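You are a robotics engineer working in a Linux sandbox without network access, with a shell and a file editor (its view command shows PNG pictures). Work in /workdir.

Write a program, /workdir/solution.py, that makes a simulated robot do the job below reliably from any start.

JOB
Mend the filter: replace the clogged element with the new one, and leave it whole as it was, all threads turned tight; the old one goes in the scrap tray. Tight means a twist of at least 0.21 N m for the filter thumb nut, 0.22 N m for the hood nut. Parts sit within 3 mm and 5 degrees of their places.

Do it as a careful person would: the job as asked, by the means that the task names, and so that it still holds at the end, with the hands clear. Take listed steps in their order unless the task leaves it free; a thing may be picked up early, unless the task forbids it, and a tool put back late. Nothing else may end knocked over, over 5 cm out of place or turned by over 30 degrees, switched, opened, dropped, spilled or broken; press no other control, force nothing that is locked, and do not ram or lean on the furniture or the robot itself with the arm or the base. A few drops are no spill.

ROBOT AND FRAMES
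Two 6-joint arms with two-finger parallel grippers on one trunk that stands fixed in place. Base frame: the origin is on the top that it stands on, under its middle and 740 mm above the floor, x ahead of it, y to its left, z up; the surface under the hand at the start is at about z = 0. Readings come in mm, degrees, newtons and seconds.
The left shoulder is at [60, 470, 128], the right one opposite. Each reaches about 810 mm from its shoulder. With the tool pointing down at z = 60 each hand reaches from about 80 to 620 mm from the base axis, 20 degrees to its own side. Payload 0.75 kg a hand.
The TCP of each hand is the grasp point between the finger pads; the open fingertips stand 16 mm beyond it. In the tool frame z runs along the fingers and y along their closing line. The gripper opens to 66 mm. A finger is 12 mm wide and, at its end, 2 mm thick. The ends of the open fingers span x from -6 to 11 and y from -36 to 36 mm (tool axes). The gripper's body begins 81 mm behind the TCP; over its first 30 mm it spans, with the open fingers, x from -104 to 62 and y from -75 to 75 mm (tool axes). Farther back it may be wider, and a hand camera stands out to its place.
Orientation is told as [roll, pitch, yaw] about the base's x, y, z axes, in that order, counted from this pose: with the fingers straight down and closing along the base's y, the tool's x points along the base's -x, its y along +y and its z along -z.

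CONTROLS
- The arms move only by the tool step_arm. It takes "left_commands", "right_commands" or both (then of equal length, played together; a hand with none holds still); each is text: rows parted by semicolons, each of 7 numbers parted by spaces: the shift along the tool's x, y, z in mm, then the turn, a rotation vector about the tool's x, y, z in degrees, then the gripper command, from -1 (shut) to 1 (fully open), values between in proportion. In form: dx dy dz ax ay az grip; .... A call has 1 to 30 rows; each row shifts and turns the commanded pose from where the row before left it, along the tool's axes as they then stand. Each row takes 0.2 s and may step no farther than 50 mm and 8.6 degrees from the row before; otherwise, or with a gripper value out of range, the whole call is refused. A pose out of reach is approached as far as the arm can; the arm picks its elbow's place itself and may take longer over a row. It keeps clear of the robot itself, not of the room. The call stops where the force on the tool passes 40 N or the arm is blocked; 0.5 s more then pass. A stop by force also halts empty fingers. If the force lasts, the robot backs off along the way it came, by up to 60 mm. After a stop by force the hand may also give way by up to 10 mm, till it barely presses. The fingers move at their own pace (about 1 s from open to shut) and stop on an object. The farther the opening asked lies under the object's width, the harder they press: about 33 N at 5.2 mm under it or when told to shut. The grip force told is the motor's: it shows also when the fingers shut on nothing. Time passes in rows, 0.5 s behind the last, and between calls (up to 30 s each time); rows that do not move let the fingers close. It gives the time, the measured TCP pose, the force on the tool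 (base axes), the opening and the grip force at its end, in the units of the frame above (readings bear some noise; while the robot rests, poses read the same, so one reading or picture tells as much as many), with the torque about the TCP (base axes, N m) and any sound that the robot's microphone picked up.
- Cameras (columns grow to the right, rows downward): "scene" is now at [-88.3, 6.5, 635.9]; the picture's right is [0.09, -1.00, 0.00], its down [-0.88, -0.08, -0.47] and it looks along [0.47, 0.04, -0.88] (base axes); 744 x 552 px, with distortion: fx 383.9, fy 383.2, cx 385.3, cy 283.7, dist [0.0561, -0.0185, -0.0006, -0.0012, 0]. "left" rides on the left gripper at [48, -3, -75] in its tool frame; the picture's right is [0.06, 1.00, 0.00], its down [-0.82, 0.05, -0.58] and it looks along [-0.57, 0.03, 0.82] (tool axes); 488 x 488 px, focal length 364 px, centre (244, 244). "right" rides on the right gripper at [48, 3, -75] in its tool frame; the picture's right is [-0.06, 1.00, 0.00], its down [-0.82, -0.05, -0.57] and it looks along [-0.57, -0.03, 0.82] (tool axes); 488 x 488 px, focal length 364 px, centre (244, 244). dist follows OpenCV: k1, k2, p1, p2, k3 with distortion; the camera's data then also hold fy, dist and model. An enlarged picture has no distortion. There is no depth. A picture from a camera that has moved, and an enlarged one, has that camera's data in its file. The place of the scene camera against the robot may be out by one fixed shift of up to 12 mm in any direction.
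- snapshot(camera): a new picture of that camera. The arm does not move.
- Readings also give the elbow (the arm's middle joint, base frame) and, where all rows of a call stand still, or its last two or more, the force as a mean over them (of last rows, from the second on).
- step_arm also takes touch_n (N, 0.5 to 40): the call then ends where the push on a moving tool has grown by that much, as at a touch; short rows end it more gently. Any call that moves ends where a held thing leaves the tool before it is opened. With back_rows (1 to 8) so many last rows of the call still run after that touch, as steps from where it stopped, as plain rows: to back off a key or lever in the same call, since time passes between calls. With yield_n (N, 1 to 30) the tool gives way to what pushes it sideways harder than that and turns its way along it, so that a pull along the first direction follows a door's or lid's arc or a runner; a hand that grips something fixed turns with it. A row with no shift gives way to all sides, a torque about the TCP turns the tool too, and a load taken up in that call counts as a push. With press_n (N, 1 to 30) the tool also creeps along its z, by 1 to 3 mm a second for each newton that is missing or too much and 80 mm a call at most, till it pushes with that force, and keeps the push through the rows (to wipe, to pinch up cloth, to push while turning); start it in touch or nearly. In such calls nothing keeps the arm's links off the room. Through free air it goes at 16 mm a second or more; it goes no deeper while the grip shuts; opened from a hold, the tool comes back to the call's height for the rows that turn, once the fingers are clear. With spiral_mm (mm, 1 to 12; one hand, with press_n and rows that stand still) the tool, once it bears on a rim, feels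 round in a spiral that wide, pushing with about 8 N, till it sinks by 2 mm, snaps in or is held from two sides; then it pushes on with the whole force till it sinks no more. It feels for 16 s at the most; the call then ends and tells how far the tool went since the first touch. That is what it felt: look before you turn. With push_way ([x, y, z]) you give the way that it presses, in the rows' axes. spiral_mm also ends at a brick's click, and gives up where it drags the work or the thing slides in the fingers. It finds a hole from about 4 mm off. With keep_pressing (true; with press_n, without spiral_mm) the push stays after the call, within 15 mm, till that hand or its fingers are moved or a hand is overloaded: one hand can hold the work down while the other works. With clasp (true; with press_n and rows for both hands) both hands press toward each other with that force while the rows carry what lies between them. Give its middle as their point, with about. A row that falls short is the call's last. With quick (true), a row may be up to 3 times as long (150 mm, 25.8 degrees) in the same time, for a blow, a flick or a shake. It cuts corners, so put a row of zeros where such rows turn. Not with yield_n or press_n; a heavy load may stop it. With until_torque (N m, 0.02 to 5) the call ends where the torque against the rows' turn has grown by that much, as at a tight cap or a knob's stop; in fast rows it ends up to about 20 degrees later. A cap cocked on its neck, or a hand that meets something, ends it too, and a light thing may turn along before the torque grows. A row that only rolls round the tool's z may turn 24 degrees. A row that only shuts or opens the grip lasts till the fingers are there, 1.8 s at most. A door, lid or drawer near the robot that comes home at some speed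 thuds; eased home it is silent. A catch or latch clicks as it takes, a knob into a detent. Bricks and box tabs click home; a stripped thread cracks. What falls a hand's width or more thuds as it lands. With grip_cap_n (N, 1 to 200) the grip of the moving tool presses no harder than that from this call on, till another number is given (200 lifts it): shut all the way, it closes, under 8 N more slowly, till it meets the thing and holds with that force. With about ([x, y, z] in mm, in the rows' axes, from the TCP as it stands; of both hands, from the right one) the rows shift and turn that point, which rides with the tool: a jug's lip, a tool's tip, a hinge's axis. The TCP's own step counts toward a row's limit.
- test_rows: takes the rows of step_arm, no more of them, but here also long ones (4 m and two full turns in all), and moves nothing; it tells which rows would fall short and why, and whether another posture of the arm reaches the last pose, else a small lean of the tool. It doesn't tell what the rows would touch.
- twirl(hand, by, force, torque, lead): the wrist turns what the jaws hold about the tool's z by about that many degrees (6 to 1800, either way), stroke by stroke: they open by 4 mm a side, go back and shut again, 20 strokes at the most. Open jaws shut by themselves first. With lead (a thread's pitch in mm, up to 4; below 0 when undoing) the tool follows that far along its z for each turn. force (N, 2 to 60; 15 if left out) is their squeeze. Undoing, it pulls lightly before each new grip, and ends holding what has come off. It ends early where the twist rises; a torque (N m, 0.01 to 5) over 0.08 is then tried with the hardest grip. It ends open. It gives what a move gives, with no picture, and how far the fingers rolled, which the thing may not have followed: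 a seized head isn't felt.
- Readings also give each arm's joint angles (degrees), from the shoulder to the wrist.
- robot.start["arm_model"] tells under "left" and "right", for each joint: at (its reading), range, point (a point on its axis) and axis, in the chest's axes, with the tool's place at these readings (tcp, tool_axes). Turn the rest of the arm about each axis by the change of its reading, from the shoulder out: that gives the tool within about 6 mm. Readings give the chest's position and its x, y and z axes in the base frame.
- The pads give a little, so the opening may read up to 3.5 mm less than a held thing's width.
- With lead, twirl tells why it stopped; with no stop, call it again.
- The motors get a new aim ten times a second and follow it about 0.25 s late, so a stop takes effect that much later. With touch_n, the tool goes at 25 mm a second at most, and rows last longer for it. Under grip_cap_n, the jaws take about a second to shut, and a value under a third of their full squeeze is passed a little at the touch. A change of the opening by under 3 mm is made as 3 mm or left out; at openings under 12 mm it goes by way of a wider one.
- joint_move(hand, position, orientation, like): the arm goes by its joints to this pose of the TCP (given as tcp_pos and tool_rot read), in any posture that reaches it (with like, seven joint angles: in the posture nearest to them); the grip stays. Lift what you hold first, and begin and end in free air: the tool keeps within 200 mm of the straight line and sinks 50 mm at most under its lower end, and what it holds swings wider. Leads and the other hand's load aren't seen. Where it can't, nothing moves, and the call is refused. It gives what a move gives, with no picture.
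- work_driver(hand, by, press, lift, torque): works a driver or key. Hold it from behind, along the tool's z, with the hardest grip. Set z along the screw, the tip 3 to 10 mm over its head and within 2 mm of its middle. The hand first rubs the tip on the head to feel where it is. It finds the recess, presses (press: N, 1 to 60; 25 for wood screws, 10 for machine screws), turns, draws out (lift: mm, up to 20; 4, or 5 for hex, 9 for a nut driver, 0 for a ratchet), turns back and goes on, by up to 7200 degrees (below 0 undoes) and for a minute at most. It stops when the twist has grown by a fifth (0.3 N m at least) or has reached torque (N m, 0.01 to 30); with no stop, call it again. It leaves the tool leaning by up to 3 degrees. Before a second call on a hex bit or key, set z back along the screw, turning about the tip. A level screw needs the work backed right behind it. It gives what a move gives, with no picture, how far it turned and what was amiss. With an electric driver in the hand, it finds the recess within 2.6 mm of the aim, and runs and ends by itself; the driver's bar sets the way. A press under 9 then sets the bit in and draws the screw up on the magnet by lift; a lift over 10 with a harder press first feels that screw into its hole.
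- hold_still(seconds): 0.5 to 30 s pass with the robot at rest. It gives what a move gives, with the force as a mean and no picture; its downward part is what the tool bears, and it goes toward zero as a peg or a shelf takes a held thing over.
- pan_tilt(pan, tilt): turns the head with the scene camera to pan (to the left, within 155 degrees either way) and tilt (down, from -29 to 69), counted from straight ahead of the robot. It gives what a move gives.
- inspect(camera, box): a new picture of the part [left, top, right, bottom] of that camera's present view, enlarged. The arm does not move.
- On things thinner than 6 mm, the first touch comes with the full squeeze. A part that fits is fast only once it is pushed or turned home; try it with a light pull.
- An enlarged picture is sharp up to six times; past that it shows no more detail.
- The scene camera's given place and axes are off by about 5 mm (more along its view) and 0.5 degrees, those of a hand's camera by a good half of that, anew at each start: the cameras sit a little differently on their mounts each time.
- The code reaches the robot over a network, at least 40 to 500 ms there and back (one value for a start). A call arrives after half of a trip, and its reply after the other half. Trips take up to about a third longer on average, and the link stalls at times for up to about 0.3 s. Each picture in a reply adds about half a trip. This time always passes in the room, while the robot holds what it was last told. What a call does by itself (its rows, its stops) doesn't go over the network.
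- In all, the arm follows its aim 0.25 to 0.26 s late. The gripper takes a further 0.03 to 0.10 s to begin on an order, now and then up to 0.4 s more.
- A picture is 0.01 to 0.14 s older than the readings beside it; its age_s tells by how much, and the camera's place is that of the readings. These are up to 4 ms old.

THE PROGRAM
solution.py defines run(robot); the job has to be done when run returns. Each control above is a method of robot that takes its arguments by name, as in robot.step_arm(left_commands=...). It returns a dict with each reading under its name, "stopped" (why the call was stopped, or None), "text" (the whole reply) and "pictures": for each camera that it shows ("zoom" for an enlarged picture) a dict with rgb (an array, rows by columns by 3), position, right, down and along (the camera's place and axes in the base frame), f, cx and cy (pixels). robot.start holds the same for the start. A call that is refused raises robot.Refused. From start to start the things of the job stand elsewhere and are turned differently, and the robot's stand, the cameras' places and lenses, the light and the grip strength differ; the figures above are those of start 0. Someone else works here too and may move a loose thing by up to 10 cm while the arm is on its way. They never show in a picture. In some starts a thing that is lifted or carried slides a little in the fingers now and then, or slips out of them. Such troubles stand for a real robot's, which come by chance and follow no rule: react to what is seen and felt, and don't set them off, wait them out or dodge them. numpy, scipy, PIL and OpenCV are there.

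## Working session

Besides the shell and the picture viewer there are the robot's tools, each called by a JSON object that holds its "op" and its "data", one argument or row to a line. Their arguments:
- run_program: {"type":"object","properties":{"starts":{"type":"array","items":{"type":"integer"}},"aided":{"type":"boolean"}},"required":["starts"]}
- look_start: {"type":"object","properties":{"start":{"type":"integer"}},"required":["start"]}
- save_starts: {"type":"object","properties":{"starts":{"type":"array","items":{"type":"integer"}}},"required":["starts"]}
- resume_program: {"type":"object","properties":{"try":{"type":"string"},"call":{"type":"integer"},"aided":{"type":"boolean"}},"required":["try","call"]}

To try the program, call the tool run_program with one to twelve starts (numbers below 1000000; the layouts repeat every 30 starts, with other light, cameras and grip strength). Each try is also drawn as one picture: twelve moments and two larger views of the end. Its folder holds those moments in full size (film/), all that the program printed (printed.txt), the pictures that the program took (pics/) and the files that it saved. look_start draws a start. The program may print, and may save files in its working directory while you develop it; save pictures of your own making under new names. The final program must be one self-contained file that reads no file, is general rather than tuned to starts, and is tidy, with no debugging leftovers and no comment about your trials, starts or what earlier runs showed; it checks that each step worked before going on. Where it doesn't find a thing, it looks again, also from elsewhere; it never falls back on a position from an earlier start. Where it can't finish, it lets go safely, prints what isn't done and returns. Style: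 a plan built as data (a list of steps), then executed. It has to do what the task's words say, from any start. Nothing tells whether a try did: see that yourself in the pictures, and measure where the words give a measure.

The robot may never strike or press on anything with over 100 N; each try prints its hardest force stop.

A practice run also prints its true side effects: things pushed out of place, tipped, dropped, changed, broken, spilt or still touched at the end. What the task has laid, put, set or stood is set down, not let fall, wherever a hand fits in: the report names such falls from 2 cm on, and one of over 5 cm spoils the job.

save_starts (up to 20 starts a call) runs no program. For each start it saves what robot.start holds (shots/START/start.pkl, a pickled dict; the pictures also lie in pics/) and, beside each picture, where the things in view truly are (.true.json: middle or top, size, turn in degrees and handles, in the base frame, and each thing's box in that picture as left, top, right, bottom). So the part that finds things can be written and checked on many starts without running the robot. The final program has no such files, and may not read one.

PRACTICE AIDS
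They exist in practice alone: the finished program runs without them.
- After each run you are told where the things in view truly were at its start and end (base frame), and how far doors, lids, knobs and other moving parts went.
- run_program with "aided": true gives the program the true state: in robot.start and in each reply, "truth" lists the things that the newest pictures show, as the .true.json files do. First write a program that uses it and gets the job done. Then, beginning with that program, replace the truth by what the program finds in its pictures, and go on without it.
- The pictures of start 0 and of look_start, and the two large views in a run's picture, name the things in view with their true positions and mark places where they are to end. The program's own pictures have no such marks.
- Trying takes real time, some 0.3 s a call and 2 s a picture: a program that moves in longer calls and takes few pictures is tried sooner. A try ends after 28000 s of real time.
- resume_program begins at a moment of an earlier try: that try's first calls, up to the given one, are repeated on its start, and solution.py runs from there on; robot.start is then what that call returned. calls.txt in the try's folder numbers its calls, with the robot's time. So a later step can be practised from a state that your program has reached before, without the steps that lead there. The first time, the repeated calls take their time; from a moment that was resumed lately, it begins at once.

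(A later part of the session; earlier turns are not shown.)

```bash
cd /workdir && ls dev dev/src && cat dev/build.sh && wc -l dev/src/*.py dev/dbg.py dev/x3.py && cat dev/src/1_geometry.py dev/src/2_parts.py
```

```text
dev:
V.pkl
V2.pkl
VF.pkl
a1.py
a10.py
a2.py
a3.py
a4.py
a5.py
a6.py
a7.py
a8.py
a9.py
b1.py
b2.py
b3.py
base0.py
build.sh
dbg.py
fit0.py
kin.py
layouts.py
lib.py
lib0.py
m.png
mont.py
src
t.py
t1.py
vis0.py
x1.py
x2.py
x3.py
x4.py

dev/src:
1_geometry.py
2_parts.py
3_vision.py
4_arm.py
#!/bin/bash
# usage: build.sh [tail files...]  -> ../solution.py ; always refreshes lib.py
cd /workdir/dev
cat src/*.py > lib.py
cat lib.py "$@" > ../solution.py
   80 dev/src/1_geometry.py
   44 dev/src/2_parts.py
  252 dev/src/3_vision.py
  291 dev/src/4_arm.py
   78 dev/dbg.py
   47 dev/x3.py
  792 total
"""Mend the mist filter: take it apart, swap the clogged element for the new one, build it up again.

Lengths are in mm, angles in degrees, forces in N. Poses are 4 x 4 matrices; a part's frame lies
in the middle of its underside, with z along its axis.
"""
from dataclasses import dataclass
from itertools import product

import cv2
import numpy as np
from numpy.linalg import inv, norm
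from scipy.optimize import least_squares
from scipy.spatial.transform import Rotation


class Trouble(Exception):
    """A step did not work out."""


# ---------------------------------------------------------------- geometry

UP = np.array([0.0, 0.0, 1.0])
FINGERS_DOWN = np.diag([-1.0, 1.0, -1.0])


def pose(place=(0, 0, 0), axes=np.eye(3)):
    matrix = np.eye(4)
    matrix[:3, :3], matrix[:3, 3] = axes, place
    return matrix


def spin(axis, degrees):
    """Rotation matrix about axis 0, 1 or 2."""
    c, s = np.cos(np.radians(degrees)), np.sin(np.radians(degrees))
    i, j = (axis + 1) % 3, (axis + 2) % 3
    matrix = np.eye(3)
    matrix[i, i], matrix[i, j], matrix[j, i], matrix[j, j] = c, -s, s, c
    return matrix


def turned(vector):
    return Rotation.from_rotvec(vector, degrees=True).as_matrix()


def turn_of(axes):
    return Rotation.from_matrix(axes).as_rotvec(degrees=True)


def carried(frame, points):
    """Points given in a frame, told in that frame's parent."""
    return np.asarray(points, float) @ frame[:3, :3].T + frame[:3, 3]


def shifted(frame, by):
    return pose(frame[:3, 3] + by, frame[:3, :3])


def nudged(frame, change):
    """The frame shifted by change[:3] and turned about its origin by change[3:], in the parent's axes."""
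    return pose(frame[:3, 3] + change[:3], turned(change[3:6]) @ frame[:3, :3])


def tilt_of(frame):
    return np.degrees(np.arccos(np.clip(frame[2, 2], -1, 1)))


def bearing(vector):
    return np.degrees(np.arctan2(vector[1], vector[0]))


def tool_axes(heading, lean=0.0):
    """Fingers down, the camera looking toward the heading, the fingertips leaning that way too."""
    return spin(2, heading) @ spin(1, -lean) @ FINGERS_DOWN


def between(start, end, share):
    turn = turn_of(end[:3, :3] @ start[:3, :3].T)
    return nudged(start, share * np.r_[end[:3, 3] - start[:3, 3], turn])


# ---------------------------------------------------------------- the things of the job

@dataclass(frozen=True)
class Shape:
    """A round thing as a pile of tiers (radius, from z, to z), and other edges that it shows."""
    name: str
    tiers: tuple = ()
    rings: tuple = ()           # further round edges: (radius, z)
    lines: tuple = ()           # straight edges: (from, to)
    seat: float = 0.0           # height of its underside in the whole filter
    width: float = 0.0          # where the fingers take it
    tips: float = 0.0           # height of the fingertips then, over its underside
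    weight: float = 0.0

    @property
    def height(self):
        return max(top for _, _, top in self.tiers)

    @property
    def radius(self):
        return max(radius for radius, _, _ in self.tiers)


def rectangle(x, y, z):
    corners = [(x, y, z), (-x, y, z), (-x, -y, z), (x, -y, z)]
    return tuple(zip(corners, corners[1:] + corners[:1]))


ROD_TOP = 157.0
BASE = Shape("filter base", ((40, 6, 20), (32, 20, 28), (12.5, 28, 34), (4, 34, 122), (3, 122, ROD_TOP)),
             lines=rectangle(49.8, 64.8, 6))
ELEMENT = dict(tiers=((25, 0, 3.5), (23.5, 3.5, 41.5), (25, 41.5, 45)), rings=((13, 45),),
               seat=28, width=50, tips=35, weight=0.3)
OLD_ELEMENT = Shape("clogged element", **ELEMENT)
NEW_ELEMENT = Shape("new element", **ELEMENT)
BAFFLE = Shape("baffle disc", ((27, 0, 9),), ((5.5, 9),), seat=73, width=54, tips=2, weight=0.3)
CHARCOAL = Shape("charcoal cartridge", ((23, 0, 20),), ((5.5, 20),), seat=82, width=46, tips=6, weight=0.3)
CLAMP = Shape("clamp disc", ((20, 0, 9),), ((5.5, 9),), seat=102, width=40, tips=2.5, weight=0.3)
THUMB_NUT = Shape("filter thumb nut", ((8, 0, 4), (14, 4, 13)), ((4.5, 13),), seat=111, width=28, tips=4, weight=0.3)
HOOD = Shape("filter hood", ((37.5, 111, 114.5), (14, 114.5, 130)), ((4.5, 130),), seat=20, width=28, tips=118, weight=1.0)
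HOOD_NUT = Shape("hood nut", ((9, 0, 7.5), (18, 7.5, 18.2), (16.2, 18.2, 20)), seat=150, width=36, tips=4, weight=0.2)
STACK = (OLD_ELEMENT, BAFFLE, CHARCOAL, CLAMP, THUMB_NUT, HOOD, HOOD_NUT)
```

```bash
cd /workdir && cat dev/src/3_vision.py
```

```text
# ---------------------------------------------------------------- seeing

class View:
    """A picture with its camera. The mask tells which pixels show the room, not the fingers."""

    def __init__(self, picture, frame=None):
        self.rgb = np.asarray(picture["rgb"], np.float32)
        self.frame = camera_frame(picture) if frame is None else frame
        self.focal = np.array([picture["f"], picture.get("fy", picture["f"])], float)
        self.centre = np.array([picture["cx"], picture["cy"]], float) - 0.5
        self.distortion = np.array(picture.get("dist", np.zeros(5)), float)
        self.smooth = cv2.GaussianBlur(self.rgb, (0, 0), 0.7)
        self.mask = np.zeros(self.rgb.shape[:2], np.uint8)
        self.mask[3:-3, 3:-3] = 1
        self.slopes = {}

    def project(self, points, frame=None):
        frame = self.frame if frame is None else frame
        local = (points - frame[:3, 3]) @ frame[:3, :3]
        flat = local[..., :2] / np.maximum(local[..., 2:], 1.0)
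        if self.distortion.any():
            square = np.minimum((flat ** 2).sum(-1, keepdims=True), 3.0)
            flat = flat * (1 + square * (self.distortion[0] + square * self.distortion[1]))
        return flat * self.focal + self.centre

    def across(self, points, tangents):
        """Pixels of edge points, and the unit vectors across the edge there."""
        pixels = self.project(points)
        along = self.project(points + 0.1 * tangents) - pixels
        along /= norm(along, axis=-1, keepdims=True) + 1e-12
        return pixels, np.stack([-along[..., 1], along[..., 0]], -1)

    def cells(self, pixels):
        rows, columns = self.mask.shape
        whole = np.rint(pixels).astype(int)
        return np.clip(whole[..., 1], 0, rows - 1), np.clip(whole[..., 0], 0, columns - 1)

    def shows(self, pixels):
        return self.mask[self.cells(pixels)] > 0

    def scale_at(self, point):
        """Pixels a millimetre."""
        return self.focal[0] / max((point - self.frame[:3, 3]) @ self.frame[:3, 2], 20.0)

    def slope(self, blur):
        """Per pixel: strength of the edge times (cos, sin) of twice its normal's angle."""
        if blur not in self.slopes:
            image = cv2.GaussianBlur(np.log(self.rgb + 25), (0, 0), blur)
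            dx, dy = (cv2.Sobel(image, -1, *order) * blur / 8 for order in ((1, 0), (0, 1)))
            field = np.stack([(dx * dx - dy * dy).mean(2), 2 * (dx * dy).mean(2)], -1)
            size = norm(field, axis=2, keepdims=True) + 1e-12
            self.slopes[blur] = field / size * np.minimum(np.sqrt(size) / 0.05, 1) * self.mask[..., None]
        return self.slopes[blur]

    def nearest_edges(self, pixels, normals, reach):
        """How far along each normal the picture's edge lies, and whether there is one."""
        steps = np.arange(-np.ceil(reach) - 1, np.ceil(reach) + 1.1, 0.5)
        sideways = normals[:, ::-1] * [1, -1]
        profile = 0
        for aside in (-1.2, 0, 1.2):
            spots = ((pixels + aside * sideways)[:, None] + normals[:, None] * steps[:, None]).astype(np.float32)
            profile = profile + cv2.remap(self.smooth, spots, None, cv2.INTER_LINEAR, borderMode=cv2.BORDER_REPLICATE) / 3
        jump = norm(profile[:, 2:] - profile[:, :-2], axis=2)
        before, here, after = jump[:, :-2], jump[:, 1:-1], jump[:, 2:]
        contrast = here / (profile[:, 2:-2].mean(2) + 25)
        merit = np.minimum(contrast, 0.2) * ((here >= before) & (here > after)) * np.exp(-(steps[2:-2] / reach) ** 2)
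        best = np.arange(len(pixels)), merit.argmax(1)
        fine = (before - after)[best] / np.minimum((before + after - 2 * here)[best], -1e-6)
        return steps[2:-2][best[1]] + np.clip(fine, -1, 1) / 4, (merit[best] > 0) & (contrast[best] > 0.04)


def camera_frame(picture):
    left, _, right = np.linalg.svd(np.array([picture["right"], picture["down"], picture["along"]], float).T)
    return pose(picture["position"], left @ right)


def edge_points(shape, eye, gap):
    """Points on a shape's edges and outline as seen from the eye, about gap apart, and their tangents."""
    points, tangents = [], []
    lines, rings = list(shape.lines), list(shape.rings)
    for radius, foot, top in shape.tiers:
        rings += [(radius, foot), (radius, top)] if top - foot > 2 else [(radius, top)]
        if top - foot > 4:
            half = np.degrees(np.arccos(min(radius / max(norm(eye[:2]), 1e-6), 1.0)))
            for side in (-half, half):
                rim = spin(2, bearing(eye) + side)[:, 0] * radius
                lines.append((rim + foot * UP, rim + top * UP))
    for radius, z in rings:
        angle = np.linspace(0, 2 * np.pi, max(int(2 * np.pi * radius / gap), 12), endpoint=False)
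        points.append(np.stack([radius * np.cos(angle), radius * np.sin(angle), z + 0 * angle], 1))
        tangents.append(np.stack([-np.sin(angle), np.cos(angle), 0 * angle], 1))
    for start, end in lines:
        way = np.subtract(end, start)
        shares = np.linspace(0, 1, max(int(norm(way) / gap), 2) + 2)[1:-1, None]
        points.append(start + shares * way)
        tangents.append(np.tile(way / norm(way), (len(shares), 1)))
    return np.vstack(points), np.vstack(tangents)


def hidden(points, eye, things):
    """Which points lie behind or within one of the things, each a (shape, frame)."""
    covered = np.zeros(len(points), bool)
    for shape, frame in things:
        back = inv(frame)
        start = carried(back, eye)
        rays = carried(back, points) - start + 1e-9
        square, dot = (rays[:, :2] ** 2).sum(1), rays[:, :2] @ start[:2]
        for radius, foot, top in shape.tiers:
            root = dot ** 2 - square * (start[:2] @ start[:2] - (radius - 0.3) ** 2)
            half = np.sqrt(np.maximum(root, 0))
            ends = (np.array([[foot - 0.01], [top - 0.2]]) - start[2]) / rays[:, 2]
            enter = np.maximum(np.maximum((-dot - half) / square, ends.min(0)), 0)
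            leave = np.minimum(np.minimum((-dot + half) / square, ends.max(0)), 1)
            covered |= (root > 0) & (enter < leave - 0.002)
    return covered


def visible_edges(view, things, others=(), gap=2.5):
    """The edge points of the things that neither they nor the others hide, with their tangents."""
    eye = view.frame[:3, 3]
    points, tangents = [], []
    for shape, frame in things:
        own, along = edge_points(shape, carried(inv(frame), eye), gap)
        points.append(carried(frame, own))
        tangents.append(along @ frame[:3, :3].T)
    points, tangents = np.vstack(points), np.vstack(tangents)
    seen = ~hidden(points, eye, list(things) + list(others))
    return points[seen], tangents[seen]


def best_shift(view, points, tangents, shifts, grid):
    """Of the shifts, which lie grid apart, the one that lays the edges best on the picture's, and its score."""
    middle = shifts.mean(0)
    _, normals = view.across(points + middle, tangents)
    doubled = np.stack([normals[:, 0] ** 2 - normals[:, 1] ** 2, 2 * normals[:, 0] * normals[:, 1]], -1)
    blur = max(round(0.6 * grid * view.scale_at(points.mean(0) + middle) * 2) / 2, 1.0)
    cells = view.cells(view.project(points + shifts[:, None]))
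    counted = np.maximum(view.mask[cells].sum(1), 0.6 * len(points))
    scores = (view.slope(blur)[cells] * doubled).sum((1, 2)) / counted
    return shifts[scores.argmax()], scores.max()


def lattice(reach, grid):
    """Shifts up to reach = (x, y, z) either way."""
    steps = [np.arange(-(r // grid), r // grid + 1) * grid for r in reach]
    return np.stack(np.meshgrid(*steps), -1).reshape(-1, 3).astype(float)


@dataclass
class Match:
    """Edge points of a model and the lines in a picture on which they were found."""
    view: View
    points: np.ndarray
    spots: np.ndarray
    normals: np.ndarray
    sought: int

    def misses(self, move=np.eye(4), camera=None):
        return ((self.view.project(carried(move, self.points), camera) - self.spots) * self.normals).sum(1)


def match_edges(view, points, tangents, reach):
    pixels, normals = view.across(points, tangents)
    shown = view.shows(pixels)
    if shown.sum() < 12:
        return Match(view, points[:0], pixels[:0], normals[:0], 12)
    points, pixels, normals = points[shown], pixels[shown], normals[shown]
    off, found = view.nearest_edges(pixels, normals, reach)
    return Match(view, points[found], (pixels + normals * off[:, None])[found], normals[found], len(points))


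def solve(misses, start, doubt, noise, expected=0.0):
    """Robust fit of values to misses, in pixels, which count less beyond noise.

    The values are expected with the covariance `doubt`. Gives them and their new covariance.
    """
    values, known = np.array(start, float), inv(doubt)
    for _ in range(4):
        now = misses(values)
        slopes = np.stack([(misses(values + step) - now) * 1e3 for step in np.eye(len(values)) * 1e-3], 1)
        weights = 1 / (1 + (now / noise) ** 2) / (3 * noise) ** 2
        doubt = inv(slopes.T * weights @ slopes + known)
        values -= doubt @ (slopes.T * weights @ now + known @ (values - expected))
    return values, doubt


def spread(*sizes):
    """Covariance of independent values of these likely sizes."""
    return np.diag(np.square(np.hstack(sizes)))


def fit(view, things, leeway, others=(), reaches=(5, 3, 2, 1.5, 1.5)):
    """Move the things as one, within the leeway, onto the picture's edges.

    Gives the move and the share of their edges that the picture bears out.
    """
    shape, frame = things[0]
    pivot = pose(carried(frame, UP * shape.height / 2))
    change, back = np.zeros(6), inv(pivot)
    for reach in reaches:
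        move = nudged(pivot, change) @ back
        match = match_edges(view, *visible_edges(view, [(s, move @ f) for s, f in things], others), reach)
        if len(match.points) < 12:
            return move, 0.0
        undo = back @ inv(move)
        change, _ = solve(lambda x: match.misses(nudged(pivot, x) @ undo), change, spread(leeway), reach / 4)
    close = np.abs(match.misses(nudged(pivot, change) @ undo)) < 0.9
    return nudged(pivot, change) @ back, close.sum() / max(match.sought, 40)


def locate(view, things, reach, leeway, others=(), grid=1.5):
    """Search within reach = (x, y, z) of where the things are thought to be, then fit them."""
    points, tangents = visible_edges(view, things, others, 3.5)
    if len(points) < 12:
        return np.eye(4), 0.0
    jump = pose(best_shift(view, points, tangents, lattice(reach, grid), grid)[0])
    move, share = fit(view, [(shape, jump @ frame) for shape, frame in things], leeway, others)
    return move @ jump, share


def finger_corners(width, side):
    """In the tool frame: the tip's far and near inner corners, its near outer one, and points up two edges."""
    corners = np.array([(-1.95, 0, 16.5), (7.65, 0.1, 16.5), (7.65, 1.95, 16.5), (12.7, 12.7, -8), (-22.5, 5.7, -40)])
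    return (corners + [0, width / 2, 0]) * [1, side, 1]


def mask_fingers(view, tool, width):
    for side in (1, -1):
        far, near, outer, back, inner = finger_corners(width, side)
        outline = [far, near, outer, outer + 2.2 * (back - outer), (0, side * (width / 2 + 30), -55), far + 1.4 * (inner - far)]
        polygon = np.rint(view.project(carried(tool, outline))).astype(np.int32)
        cv2.fillPoly(view.mask, [polygon], 0)
        cv2.polylines(view.mask, [polygon], True, 0, 7)


def camera_on_tool(picture, given, width):
    """Where a hand camera truly sits on its tool, found from the fingers in its picture."""
    view, edges = View(picture, given), []
    for side in (1, -1):
        far, near, outer, back, inner = finger_corners(width, side)
        edges += [(near, far), (outer, back), (far, inner)]
    points, tangents = edge_points(Shape("fingers", lines=tuple(edges)), UP, 1.2)
    start = np.r_[-best_shift(view, points, tangents, lattice((8, 8, 8), 1.0), 1.0)[0], 0, 0, 0]
    change = start
    for reach in (5, 3, 2, 1.5):
        view.frame = nudged(given, change)
        match = match_edges(view, points, tangents, reach)
        change, _ = solve(lambda x: match.misses(camera=nudged(given, x)), change, spread([3] * 3, [0.25] * 3), reach / 4)
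    share = (np.abs(match.misses(camera=nudged(given, change))) < 0.9).sum() / match.sought
    return nudged(given, change), share
```

```bash
cd /workdir && cat dev/src/4_arm.py
```

```text
# ---------------------------------------------------------------- the arms

UPPER_ARM, FOREARM, HAND, ELBOW_CRANK = 305.85, 300.0, 199.7, 11.23
FLANGE = spin(1, 90)
LOWEST = np.array([-170, -95, 30, -170, 15, -168])          # joint angles that moves keep within
HIGHEST = np.array([170, 66, 170, 170, 122, 168])
STIFFNESS = np.array([1.3, 2.3, 3.2, 0.4, 1.3, 0.15])       # N m a degree
FINE = np.array([0.11, 0.11, 0.15, 0.28, 0.28, 1.0])        # degrees that move the tool by about 1 mm
STILL = np.zeros(3)
FULL_OPENING = 66.0
TIP = 16.5                                                  # fingertips beyond the TCP


class Arm:
    """One arm, moved in joint angles with its sag and friction made up for.

    A joint rests anywhere within a band round its command. `way` tells for each joint at which
    end of the band (-1 to 1) it is being pulled, and `drift` what else it was seen to lag when
    going down and up. `errors`, six joint offsets and a shift, lead from the readings to the true pose.
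    """

    def __init__(self, robot, side):
        self.robot, self.side = robot, side
        self.mirror = 1 if side == "right" else -1
        self.shoulder = np.array([60.0, -470.0 * self.mirror, 128.0])
        self.errors, self.doubt = np.zeros(9), spread([0.7, 0.7, 0.7, 1.7, 1.7, 1.7], [10, 10, 5])
        self.way, self.drift = np.zeros(6), np.zeros((2, 6))
        self.opening, self.load = FULL_OPENING, 0.0
        self.read(robot.start)
        self.given_mount = inv(self.forward(self.joints)) @ camera_frame(robot.start["pictures"][side])
        self.mount = self.given_mount
        self.resync()

    # kinematics

    def links(self, joints):
        """Points on and directions of the six axes, and the tool's pose."""
        waist = spin(2, self.mirror * joints[0])
        elbow = self.shoulder + waist @ spin(1, joints[1] + ELBOW_CRANK)[:, 2] * UPPER_ARM
        forearm = waist @ spin(1, joints[1] + joints[2] - 90)
        wrist = elbow + forearm[:, 0] * FOREARM
        rolled = forearm @ spin(0, self.mirror * joints[3])
        hand = rolled @ spin(1, joints[4])
        tool = pose(wrist + hand[:, 0] * HAND, hand @ spin(0, self.mirror * joints[5]) @ FLANGE)
        axes = [self.mirror * UP, waist[:, 1], waist[:, 1], self.mirror * forearm[:, 0], rolled[:, 1], self.mirror * hand[:, 0]]
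        return np.array([self.shoulder, self.shoulder, elbow, wrist, wrist, wrist]), np.array(axes), tool

    def forward(self, joints):
        return self.links(joints)[2]

    def inverse(self, tool):
        wrist = tool[:3, 3] - tool[:3, 2] * HAND - self.shoulder
        bend = np.arccos(np.clip((wrist @ wrist - UPPER_ARM ** 2 - FOREARM ** 2) / (2 * UPPER_ARM * FOREARM), -1, 1))
        slant = np.arctan2(norm(wrist[:2]), wrist[2]) - np.arctan2(FOREARM * np.sin(bend), UPPER_ARM + FOREARM * np.cos(bend))
        bend, slant = np.degrees([bend, slant])
        rest = (spin(2, bearing(wrist)) @ spin(1, slant + bend - 90)).T @ tool[:3, :3] @ FLANGE.T
        return np.array([self.mirror * bearing(wrist), slant - ELBOW_CRANK, bend + ELBOW_CRANK,
                         self.mirror * bearing([-rest[2, 0], rest[1, 0]]), tilt_of(rest[::-1, ::-1]),
                         self.mirror * bearing([rest[0, 2], rest[0, 1]])])

    def tool_at(self, joints, errors=None):
        errors = self.errors if errors is None else errors
        return shifted(self.forward(joints + errors[:6]), errors[6:9])

    def joints_for(self, tool):
        return self.inverse(shifted(tool, -self.errors[6:])) - self.errors[:6]

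    def reaches(self, tool):
        joints = self.joints_for(tool)
        return bool(np.all(joints > LOWEST) and np.all(joints < HIGHEST))

    def heading_to(self, place):
        return bearing(np.asarray(place)[:2] - self.shoulder[:2])

    @property
    def tool(self):
        return self.tool_at(self.joints)

    # sag and friction

    def give(self, joints, force):
        """How far the command has to lead each joint for the tool to push with this force."""
        points, axes, tool = self.links(joints)
        return np.cross(axes, tool[:3, 3] - points) @ force / 1000 / STIFFNESS

    def band(self, joints):
        """The middle and the half width of each joint's band."""
        points, _, tool = self.links(joints)
        out = [norm(p[:2] - self.shoulder[:2]) / 1000 for p in (points[2], points[3], tool[:3, 3])]
        moment = 8.8 * out[0] * np.sign(joints[1] + ELBOW_CRANK) + 8.8 * out[1] + 2.6 * out[2]
        middle = np.array([0, -0.19 * moment, -0.4, 0, 0, 0]) + self.give(joints, self.load * UP)
        return middle, np.array([0.21, 0.58 + 0.07 * moment, 0.46, 0.19, 0.27, 0.2])

    def lead(self, joints, way):
        middle, half = self.band(joints)
        return middle + way * half + (self.drift[0] * (1 - way) + self.drift[1] * (1 + way)) / 2

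    def resync(self):
        """Work out the standing command from the motors' torques, after the robot has changed it."""
        points, axes, _ = self.links(self.joints)
        torques = np.r_[np.cross(axes[:3], points[3] - points[:3]) @ self.force / 1000, axes[3:] @ self.torque]
        strain = -(torques - [0, 0.6, 0.2, 0, 0, 0]) / STIFFNESS
        self.way = np.clip(strain / self.band(self.joints)[1], -1, 1)
        self.drift[:] = 0
        self.aim = self.joints + self.lead(self.joints, 0) + strain

    # talking to the robot

    def read(self, reply):
        place, angles = reply[self.side + "_tcp_pos"], reply[self.side + "_tool_rot"]
        self.joints = self.inverse(pose(place, Rotation.from_euler("xyz", angles, degrees=True).as_matrix() @ FINGERS_DOWN))
        self.force = np.array(reply[self.side + "_ft_force"], float)
        self.torque = np.array(reply[self.side + "_wrist_torque"], float)
        self.width = reply[self.side + "_gripper_width"]
        self.stopped = reply["stopped"]

    def play(self, rows, **options):
        """Run rows of (shift, turn, opening). Tells whether they all ran."""
        for first in range(0, len(rows), 30):
            text = "; ".join(" ".join(f"{v:.4f}" for v in (*shift, *turn, 2 * opening / FULL_OPENING - 1))
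                             for shift, turn, opening in rows[first:first + 30])
            self.read(self.robot.step_arm(**{self.side + "_commands": text}, **options))
            if self.stopped:
                self.resync()
                return False
        return True

    def rows_to(self, aims):
        """Rows that take the command through these joint angles."""
        rows, last = [], self.forward(self.aim)
        for self.aim in aims:
            start, end = last, self.forward(self.aim)
            step = inv(start) @ end
            count = int(max(norm(step[:3, 3]) / 48, norm(turn_of(step[:3, :3])) / 8.4)) + 1
            for k in range(count):
                here = between(start, end, (k + 1) / count)
                step, last = inv(last) @ here, here
                rows.append((step[:3, 3], turn_of(step[:3, :3]), self.opening))
        return rows

    def rows_to_relax(self):
        """Rows that put the command in the middle of the bands, where the arm neither pushes nor creeps."""
        self.way = np.zeros(6)
        return self.rows_to([self.joints + self.lead(self.joints, self.way)])

    def rows_to_grip(self, opening):
        self.opening = float(np.clip(opening, 0, FULL_OPENING))
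        return [(STILL, STILL, self.opening)] * 3

    def rows_to_roll(self, degrees, pace=23.0):
        """Rows that turn the hand about its own axis, clockwise as seen from the wrist."""
        count = int(abs(degrees) / pace) + 1
        self.aim = self.aim + np.eye(6)[5] * self.mirror * degrees
        return [(STILL, UP * degrees / count, self.opening)] * count

    def relax(self):
        self.play(self.rows_to_relax())

    def shut(self):
        self.play(self.rows_to_grip(0))

    def release(self, opening=FULL_OPENING, roll=0.0):
        rows = self.rows_to_relax() + self.rows_to_grip(self.opening)[:2] + self.rows_to_grip(opening)
        self.play(rows + (self.rows_to_roll(roll) if roll else []))

    def learn(self, moving):
        """Joints that have just been moving rest at the end of their band: note where that is."""
        short = np.clip(self.aim - self.joints - self.lead(self.joints, self.way), -1, 1) * moving
        self.drift += short * np.array([np.where(self.way > 0, 0.7, 1), np.where(self.way < 0, 0.7, 1)])
        self.drift = np.clip(self.drift, -1, 1)

    def follow(self, path, **options):
        """Lead the joints through the path, taking up their slack first. Tells whether all rows ran."""
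        aims, last = [], self.joints
        for k, joints in enumerate(path):
            ahead = path[min(k + 2, len(path) - 1)] - last
            self.way = np.where(np.abs(ahead) > 0.3 * FINE, np.sign(ahead), self.way)
            if k == 0:
                aims.append(last + self.lead(last, 0.8 * self.way))
            aims.append(joints + self.lead(joints, self.way))
            last = joints
        return self.play(self.rows_to(aims), **options)

    def travel(self, path):
        """Follow the path through free air."""
        before = self.joints
        done = self.follow(path)
        if done:
            self.learn(0.6 * ((self.joints - before) * self.way > 0.5))
        return done

    def line(self, goal, pace, start=None):
        """Joint angles along the straight way to the goal, pace a row at most, eased at both ends."""
        start = self.tool if start is None else start
        length = max(norm(goal[:3, 3] - start[:3, 3]), 2 * norm(turn_of(goal[:3, :3] @ start[:3, :3].T)))
        return [self.joints_for(between(start, goal, share)) for share in eased(length, pace)]

    def miss(self, goal):
        """The shift and the turn that lead from the tool to the goal."""
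        tool = self.tool
        return np.r_[goal[:3, 3] - tool[:3, 3], turn_of(goal[:3, :3] @ tool[:3, :3].T)]

    def close_in(self, goal, within=(0.5, 1.0)):
        """Creep up on a near goal, to within so much (sideways, up or down).

        The shoulder has by far the most slack, so the other joints make up for its small misses.
        A joint that turns round takes up less than its slack, so as not to overshoot.
        """
        unit = np.array([within[0], within[0], within[1], within[0], within[0], 3.0])
        for _ in range(8):
            before, miss = self.joints, self.miss(goal) / unit
            if np.abs(miss).max() < 1:
                break
            points, axes, tool = self.links(before + self.errors[:6])
            effect = np.c_[np.radians(np.cross(axes, tool[:3, 3] - points)), axes].T / unit[:, None]
            steps = [np.linalg.lstsq(effect * used, miss, rcond=None)[0] for used in ([1, 0, 1, 1, 1, 1], [1] * 6)]
            step = steps[int(np.abs(miss - effect @ steps[0]).max() > 0.7)]
            step[norm(effect, axis=0) * np.abs(step) < 0.3] = 0
            turning = (step != 0) & (np.sign(step) != self.way)
            self.way = np.where(turning, np.sign(step), self.way)
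            if not self.play(self.rows_to([step + np.where(turning, before + self.lead(before, 0.8 * self.way), self.aim)])):
                return False
            self.learn((self.joints - before) * self.way > 0.4 * FINE)
        return True

    def go(self, goal, pace=8.0, within=(0.5, 1.0)):
        """Go straight to the goal through free air."""
        far = np.abs(self.miss(goal)).max() > 4
        return (not far or self.travel(self.line(goal, pace))) and self.close_in(goal, within)

    def feel(self, goal, lag=5.0, start=None):
        """Go toward the goal by short steps till something holds the tool back by `lag`. Tells whether it does."""
        start = self.tool if start is None else start
        way = goal[:3, 3] - start[:3, 3]
        length, gone, last = norm(way), 0.0, self.joints
        while gone < length:
            behind = gone - (self.tool[:3, 3] - start[:3, 3]) @ way / length
            if behind > lag:
                return True
            gone = min(gone + max(lag + 1 - max(behind, 0), 2), length)
            joints = self.joints_for(between(start, goal, gone / length))
            self.way = np.where(np.abs(joints - last) > 0.2 * FINE, np.sign(joints - last), self.way)
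            if not self.play(self.rows_to([q + self.lead(q, self.way) for q in ((last + joints) / 2, joints)])):
                return True
            last = joints
        return self.miss(goal)[:3] @ way / length > lag

    def look(self):
        picture = self.robot.snapshot(camera=self.side)["pictures"][self.side]
        self.joints = self.inverse(camera_frame(picture) @ inv(self.given_mount))
        view = View(picture, self.tool @ self.mount)
        view.picture, view.joints = picture, self.joints
        mask_fingers(view, self.tool, self.width)
        return view

    def calibrate(self, view, things, others=(), reach=(4, 4, 0), least=0.5):
        """Correct the arm's errors by a picture of things whose place is known.

        Gives the share of their edges that the picture bears out; under `least` nothing changes.
        """
        def camera(x):
            return nudged(self.tool_at(view.joints, x) @ self.mount, x[9:])

        points, tangents = visible_edges(view, things, others, 3.5)
        if len(points) < 12:
            return 0.0
        expected, doubt = np.r_[self.errors, np.zeros(6)], spread(np.zeros(9), [0.3] * 3, [0.15] * 3)
        doubt[:9, :9] = self.doubt
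        values = expected.copy()
        values[6:9] -= best_shift(view, points, tangents, lattice(reach, 1.5), 1.5)[0]
        for near in (8, 5, 3, 2, 1.5, 1.5):
            view.frame = camera(values)
            match = match_edges(view, *visible_edges(view, things, others), near)
            values, left = solve(lambda x: match.misses(camera=camera(x)), values, doubt, near / 4, expected)
        share = (np.abs(match.misses(camera=camera(values))) < 0.9).sum() / max(match.sought, 40)
        if share >= least:
            self.errors, self.doubt = values[:9], left[:9, :9]
        view.frame = camera(values if share >= least else expected)
        return share


def eased(length, pace):
    """Shares of a way, one a row, starting and ending gently."""
    rising, step = [], min(1.5, pace)
    while 2 * sum(rising) < length:
        rising.append(step)
        step = min(2 * step, pace)
    steps = np.array(rising + rising[::-1] if length > 1.5 else [1.0])
    return np.cumsum(steps) / steps.sum()
```

```bash
cd /workdir && cat dev/dbg.py dev/x3.py
```

```text
# ================= DEBUG HELPERS =================
import pickle, time
from PIL import Image
np.set_printoptions(precision=2, suppress=True, linewidth=200)
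_N = [0]
def draw(view, things, name, others=(), k=2):
    im = cv2.resize(view.rgb.astype(np.uint8), None, fx=k, fy=k, interpolation=cv2.INTER_CUBIC)
    pts, _ = visible_edges(view, things, others, 2.0)
    px = view.project(pts)
    for (u, v), ok in zip(px, view.shows(px)):
        if abs(u) < 5000 and abs(v) < 5000:
            cv2.circle(im, (int(round((u + .5) * k - .5)), int(round((v + .5) * k - .5))), 1, (0, 255, 0) if ok else (255, 0, 0), -1)
    _N[0] += 1
    Image.fromarray(im).save(f"d{_N[0]:03d}_{name}.jpg", quality=88)
class Spy:
    def __init__(s, robot):
        s.r = robot; s.start = robot.start; s.Refused = robot.Refused; s.log = []; s.truth = {}; s.base = 0; s.last = robot.start
        s.note(robot.start)
    def note(s, rep):
        for t in rep.get("truth", []) or []:
            if "centre" in t: s.truth[t["name"]] = t
    def __getattr__(s, name):
        f = getattr(s.r, name)
        def call(**k):
            rep = f(**k); s.note(rep); s.log.append((name, k, {a: b for a, b in rep.items() if a != "pictures"}))
            if "clock" in rep: s.last = rep
            return rep
        return call
def show(arm, tag, goal=None):
    t = arm.tool
    e = "" if goal is None else f" err {goal[:3,3]-t[:3,3]} {turn_of(goal[:3,:3]@t[:3,:3].T)}"
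    print(f"[{len(arm.robot.log)}] {tag}: p {t[:3,3]} z {t[:3,2]*57.3} q6 {arm.joints[5]:.1f} w {arm.width} F {arm.force} T {arm.torque}{e} {arm.stopped or ''}")
    if arm.stopped and STRICT: pickle.dump(arm.robot.log, open("log.pkl", "wb")); raise SystemExit
STRICT = True
def joint_go(arm, goal, pace=4.0):
    q = arm.joints_for(goal); q0 = arm.joints
    arm.travel([q0 + (q - q0) * s for s in eased(np.abs((q - q0) * [1, 1, 1, .6, .6, .6]).max() * 8, pace * 8)])
def aimed(arm, target, dist, heading, lean):
    """tool pose whose camera looks at target from dist"""
    R = tool_axes(heading, lean); cam = pose(axes=R) @ arm.mount
    return pose(np.array(target) - cam[:3, 2] * dist - cam[:3, 3], R)
def tr(robot, name):
    t = robot.truth[name]; return f"{name} {t['centre']} yaw {t['yaw']} tilt {t['tilt']}"
def setup(robot, side="right"):
    R, L = Arm(robot, "right"), Arm(robot, "left")
    F = np.r_[robot.truth["hood nut"]["centre"][:2], 0]
    things = [(BASE, pose(F))] + [(s, pose(F + s.seat * UP)) for s in (HOOD, HOOD_NUT)]
    inner = [(s, pose(F + s.seat * UP)) for s in STACK[:5]]
    for A in (L, R):
        joint_go(A, pose((300, -470 * A.mirror, 250), tool_axes(0, 0))); A.relax()
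        v = A.look()
        A.mount, share = camera_on_tool(v.picture, A.given_mount, A.width)
    for A in (L, R):
        h = A.heading_to(F); first = True
        for dh, lean, dist, z in ((0, 0, 260, 100), (45, 0, 240, 100), (-45, 0, 240, 100), (0, 25, 250, 100)):
            joint_go(A, aimed(A, F + z * UP, dist, h + dh, lean)); A.relax()
            share = A.calibrate(A.look(), things, inner, (30, 30, 0) if first else (4, 4, 0), 0.3); first = False
            print("cal", A.side, round(share, 2), A.errors)
        if A is L:
            joint_go(L, aimed(L, F + 140 * UP, 260, L.heading_to(F), 42)); L.relax()
    return R, L, F, things, inner
def checkpoint(robot, tag, *state):
    n = len(robot.log) + getattr(robot, "base", 0)
    arms = [a for a in state if isinstance(a, Arm)]
    for a in arms: a.robot = None
    pickle.dump((n, [("arm", a.__dict__) if isinstance(a, Arm) else ("x", a) for a in state], robot.truth), open(f"ck_{tag}.pkl", "wb"))
    for a in arms: a.robot = robot
    print("CHECKPOINT", tag, "call", n)
def restore(robot, path):
    n, state, truth = pickle.load(open(path, "rb"))
    robot.base = n; robot.truth = truth; out = []
    for kind, v in state:
        if kind == "arm":
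            a = Arm.__new__(Arm); a.__dict__.update(v); a.robot = robot; v = a
        out.append(v)
    return out
LOOSE = (3, 3)
def grasp_pose(shape, frame, heading, lean=0, ahead=2.0):
    R = tool_axes(heading, lean)
    return pose(frame[:3, 3] + shape.tips * UP - R @ [ahead, 0, TIP], R)
def unscrew(robot, A, L, shape, F, h):
    z = shape.seat
    def at(z): return grasp_pose(shape, pose(F + z * UP), h - 160, 0, 0.7)
    joint_go(A, shifted(at(z), (190 - z) * UP)); A.go(shifted(at(z), (190 - z) * UP), within=LOOSE)
    for k in range(16):
        g = at(z); A.go(g, 5); show(A, "at", g)
        A.shut(); show(A, "shut", g)
        A.play(A.rows_to_relax() + A.rows_to_roll(-320, 16)); show(A, "turned", g)
        L.look(); print("  ", tr(robot, shape.name)); z = robot.truth[shape.name]['foot_top_z'][0]
        held = A.feel(shifted(A.tool, 14 * UP), 5); show(A, f"pulled {held}", g)
        if not held: break
        A.release(shape.width + 20, 320)
def lift_park(robot, A, L, shape, F, spot, lean=0, ahead=2.0):
    R = A.tool[:3, :3]
    top = pose(F + (170 + shape.tips) * UP - R @ [ahead, 0, TIP], R)
    A.go(top, 5, LOOSE); show(A, "lifted", top); A.relax(); A.look(); robot.inspect(camera="left", box=[164, 200, 324, 360]); L.look(); print(tr(robot, shape.name))
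    g = grasp_pose(shape, pose(np.r_[spot, 0]), A.heading_to(spot), lean, ahead)
    joint_go(A, shifted(g, 175 * UP), 3); A.go(shifted(g, 8 * UP), 12, (1, 2)); show(A, "over spot", g)
    print(A.feel(shifted(g, -15 * UP))); show(A, "pressed", g)
    A.release(); show(A, "opened", g); A.look(); print(tr(robot, shape.name))
    A.go(shifted(g, 50 * UP), 10, LOOSE); A.relax(); A.look()
    A.go(shifted(g, max(200 - g[2, 3], 60) * UP), 15, LOOSE)
def run(robot):
    robot = Spy(robot)
    A, L, F = restore(robot, "/workdir/runs/015_start0/ck_thumb.pkl"); h = A.heading_to(F)
    spots = {HOOD_NUT: (130, -150), HOOD: (380, -430), THUMB_NUT: (190, -230), CLAMP: (270, -290), CHARCOAL: (370, -250), BAFFLE: (390, -140), OLD_ELEMENT: (110, -240)}
    for shape in STACK[::-1][2:]:
        print("==========", shape.name); checkpoint(robot, shape.name.split()[1], A, L, F)
        lean = {HOOD: 20, OLD_ELEMENT: 10}.get(shape, 0)
        if shape in (HOOD_NUT, THUMB_NUT):
            unscrew(robot, A, L, shape, F, h)
        else:
            g = grasp_pose(shape, pose(F + shape.seat * UP), h, lean)
            joint_go(A, shifted(g, (200 - g[2, 3]) * UP)); A.go(shifted(g, (200 - g[2, 3]) * UP), within=LOOSE); A.relax(); A.look()
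            A.go(g, 6); show(A, "at", g); A.shut(); show(A, "shut", g); A.look(); L.look()
        A.load = shape.weight
        lift_park(robot, A, L, shape, F, spots[shape], lean, 0.7 if shape in (HOOD_NUT, THUMB_NUT) else 2.0)
        A.load = 0
        L.look(); robot.inspect(camera="left", box=[164, 20, 324, 180]); robot.inspect(camera="left", box=[164, 130, 324, 290])
    for dh, lean, dist, z in ((0, 0, 200, 100), (45, 20, 220, 90), (-45, 30, 220, 90)):
        joint_go(A, aimed(A, F + z * UP, dist, h + dh, lean)); A.relax(); A.look()
    pickle.dump(robot.log, open("log.pkl", "wb"))
    pickle.dump([(a.errors, a.doubt, a.mount, a.given_mount) for a in (A, L)], open("cal.pkl", "wb"))
```

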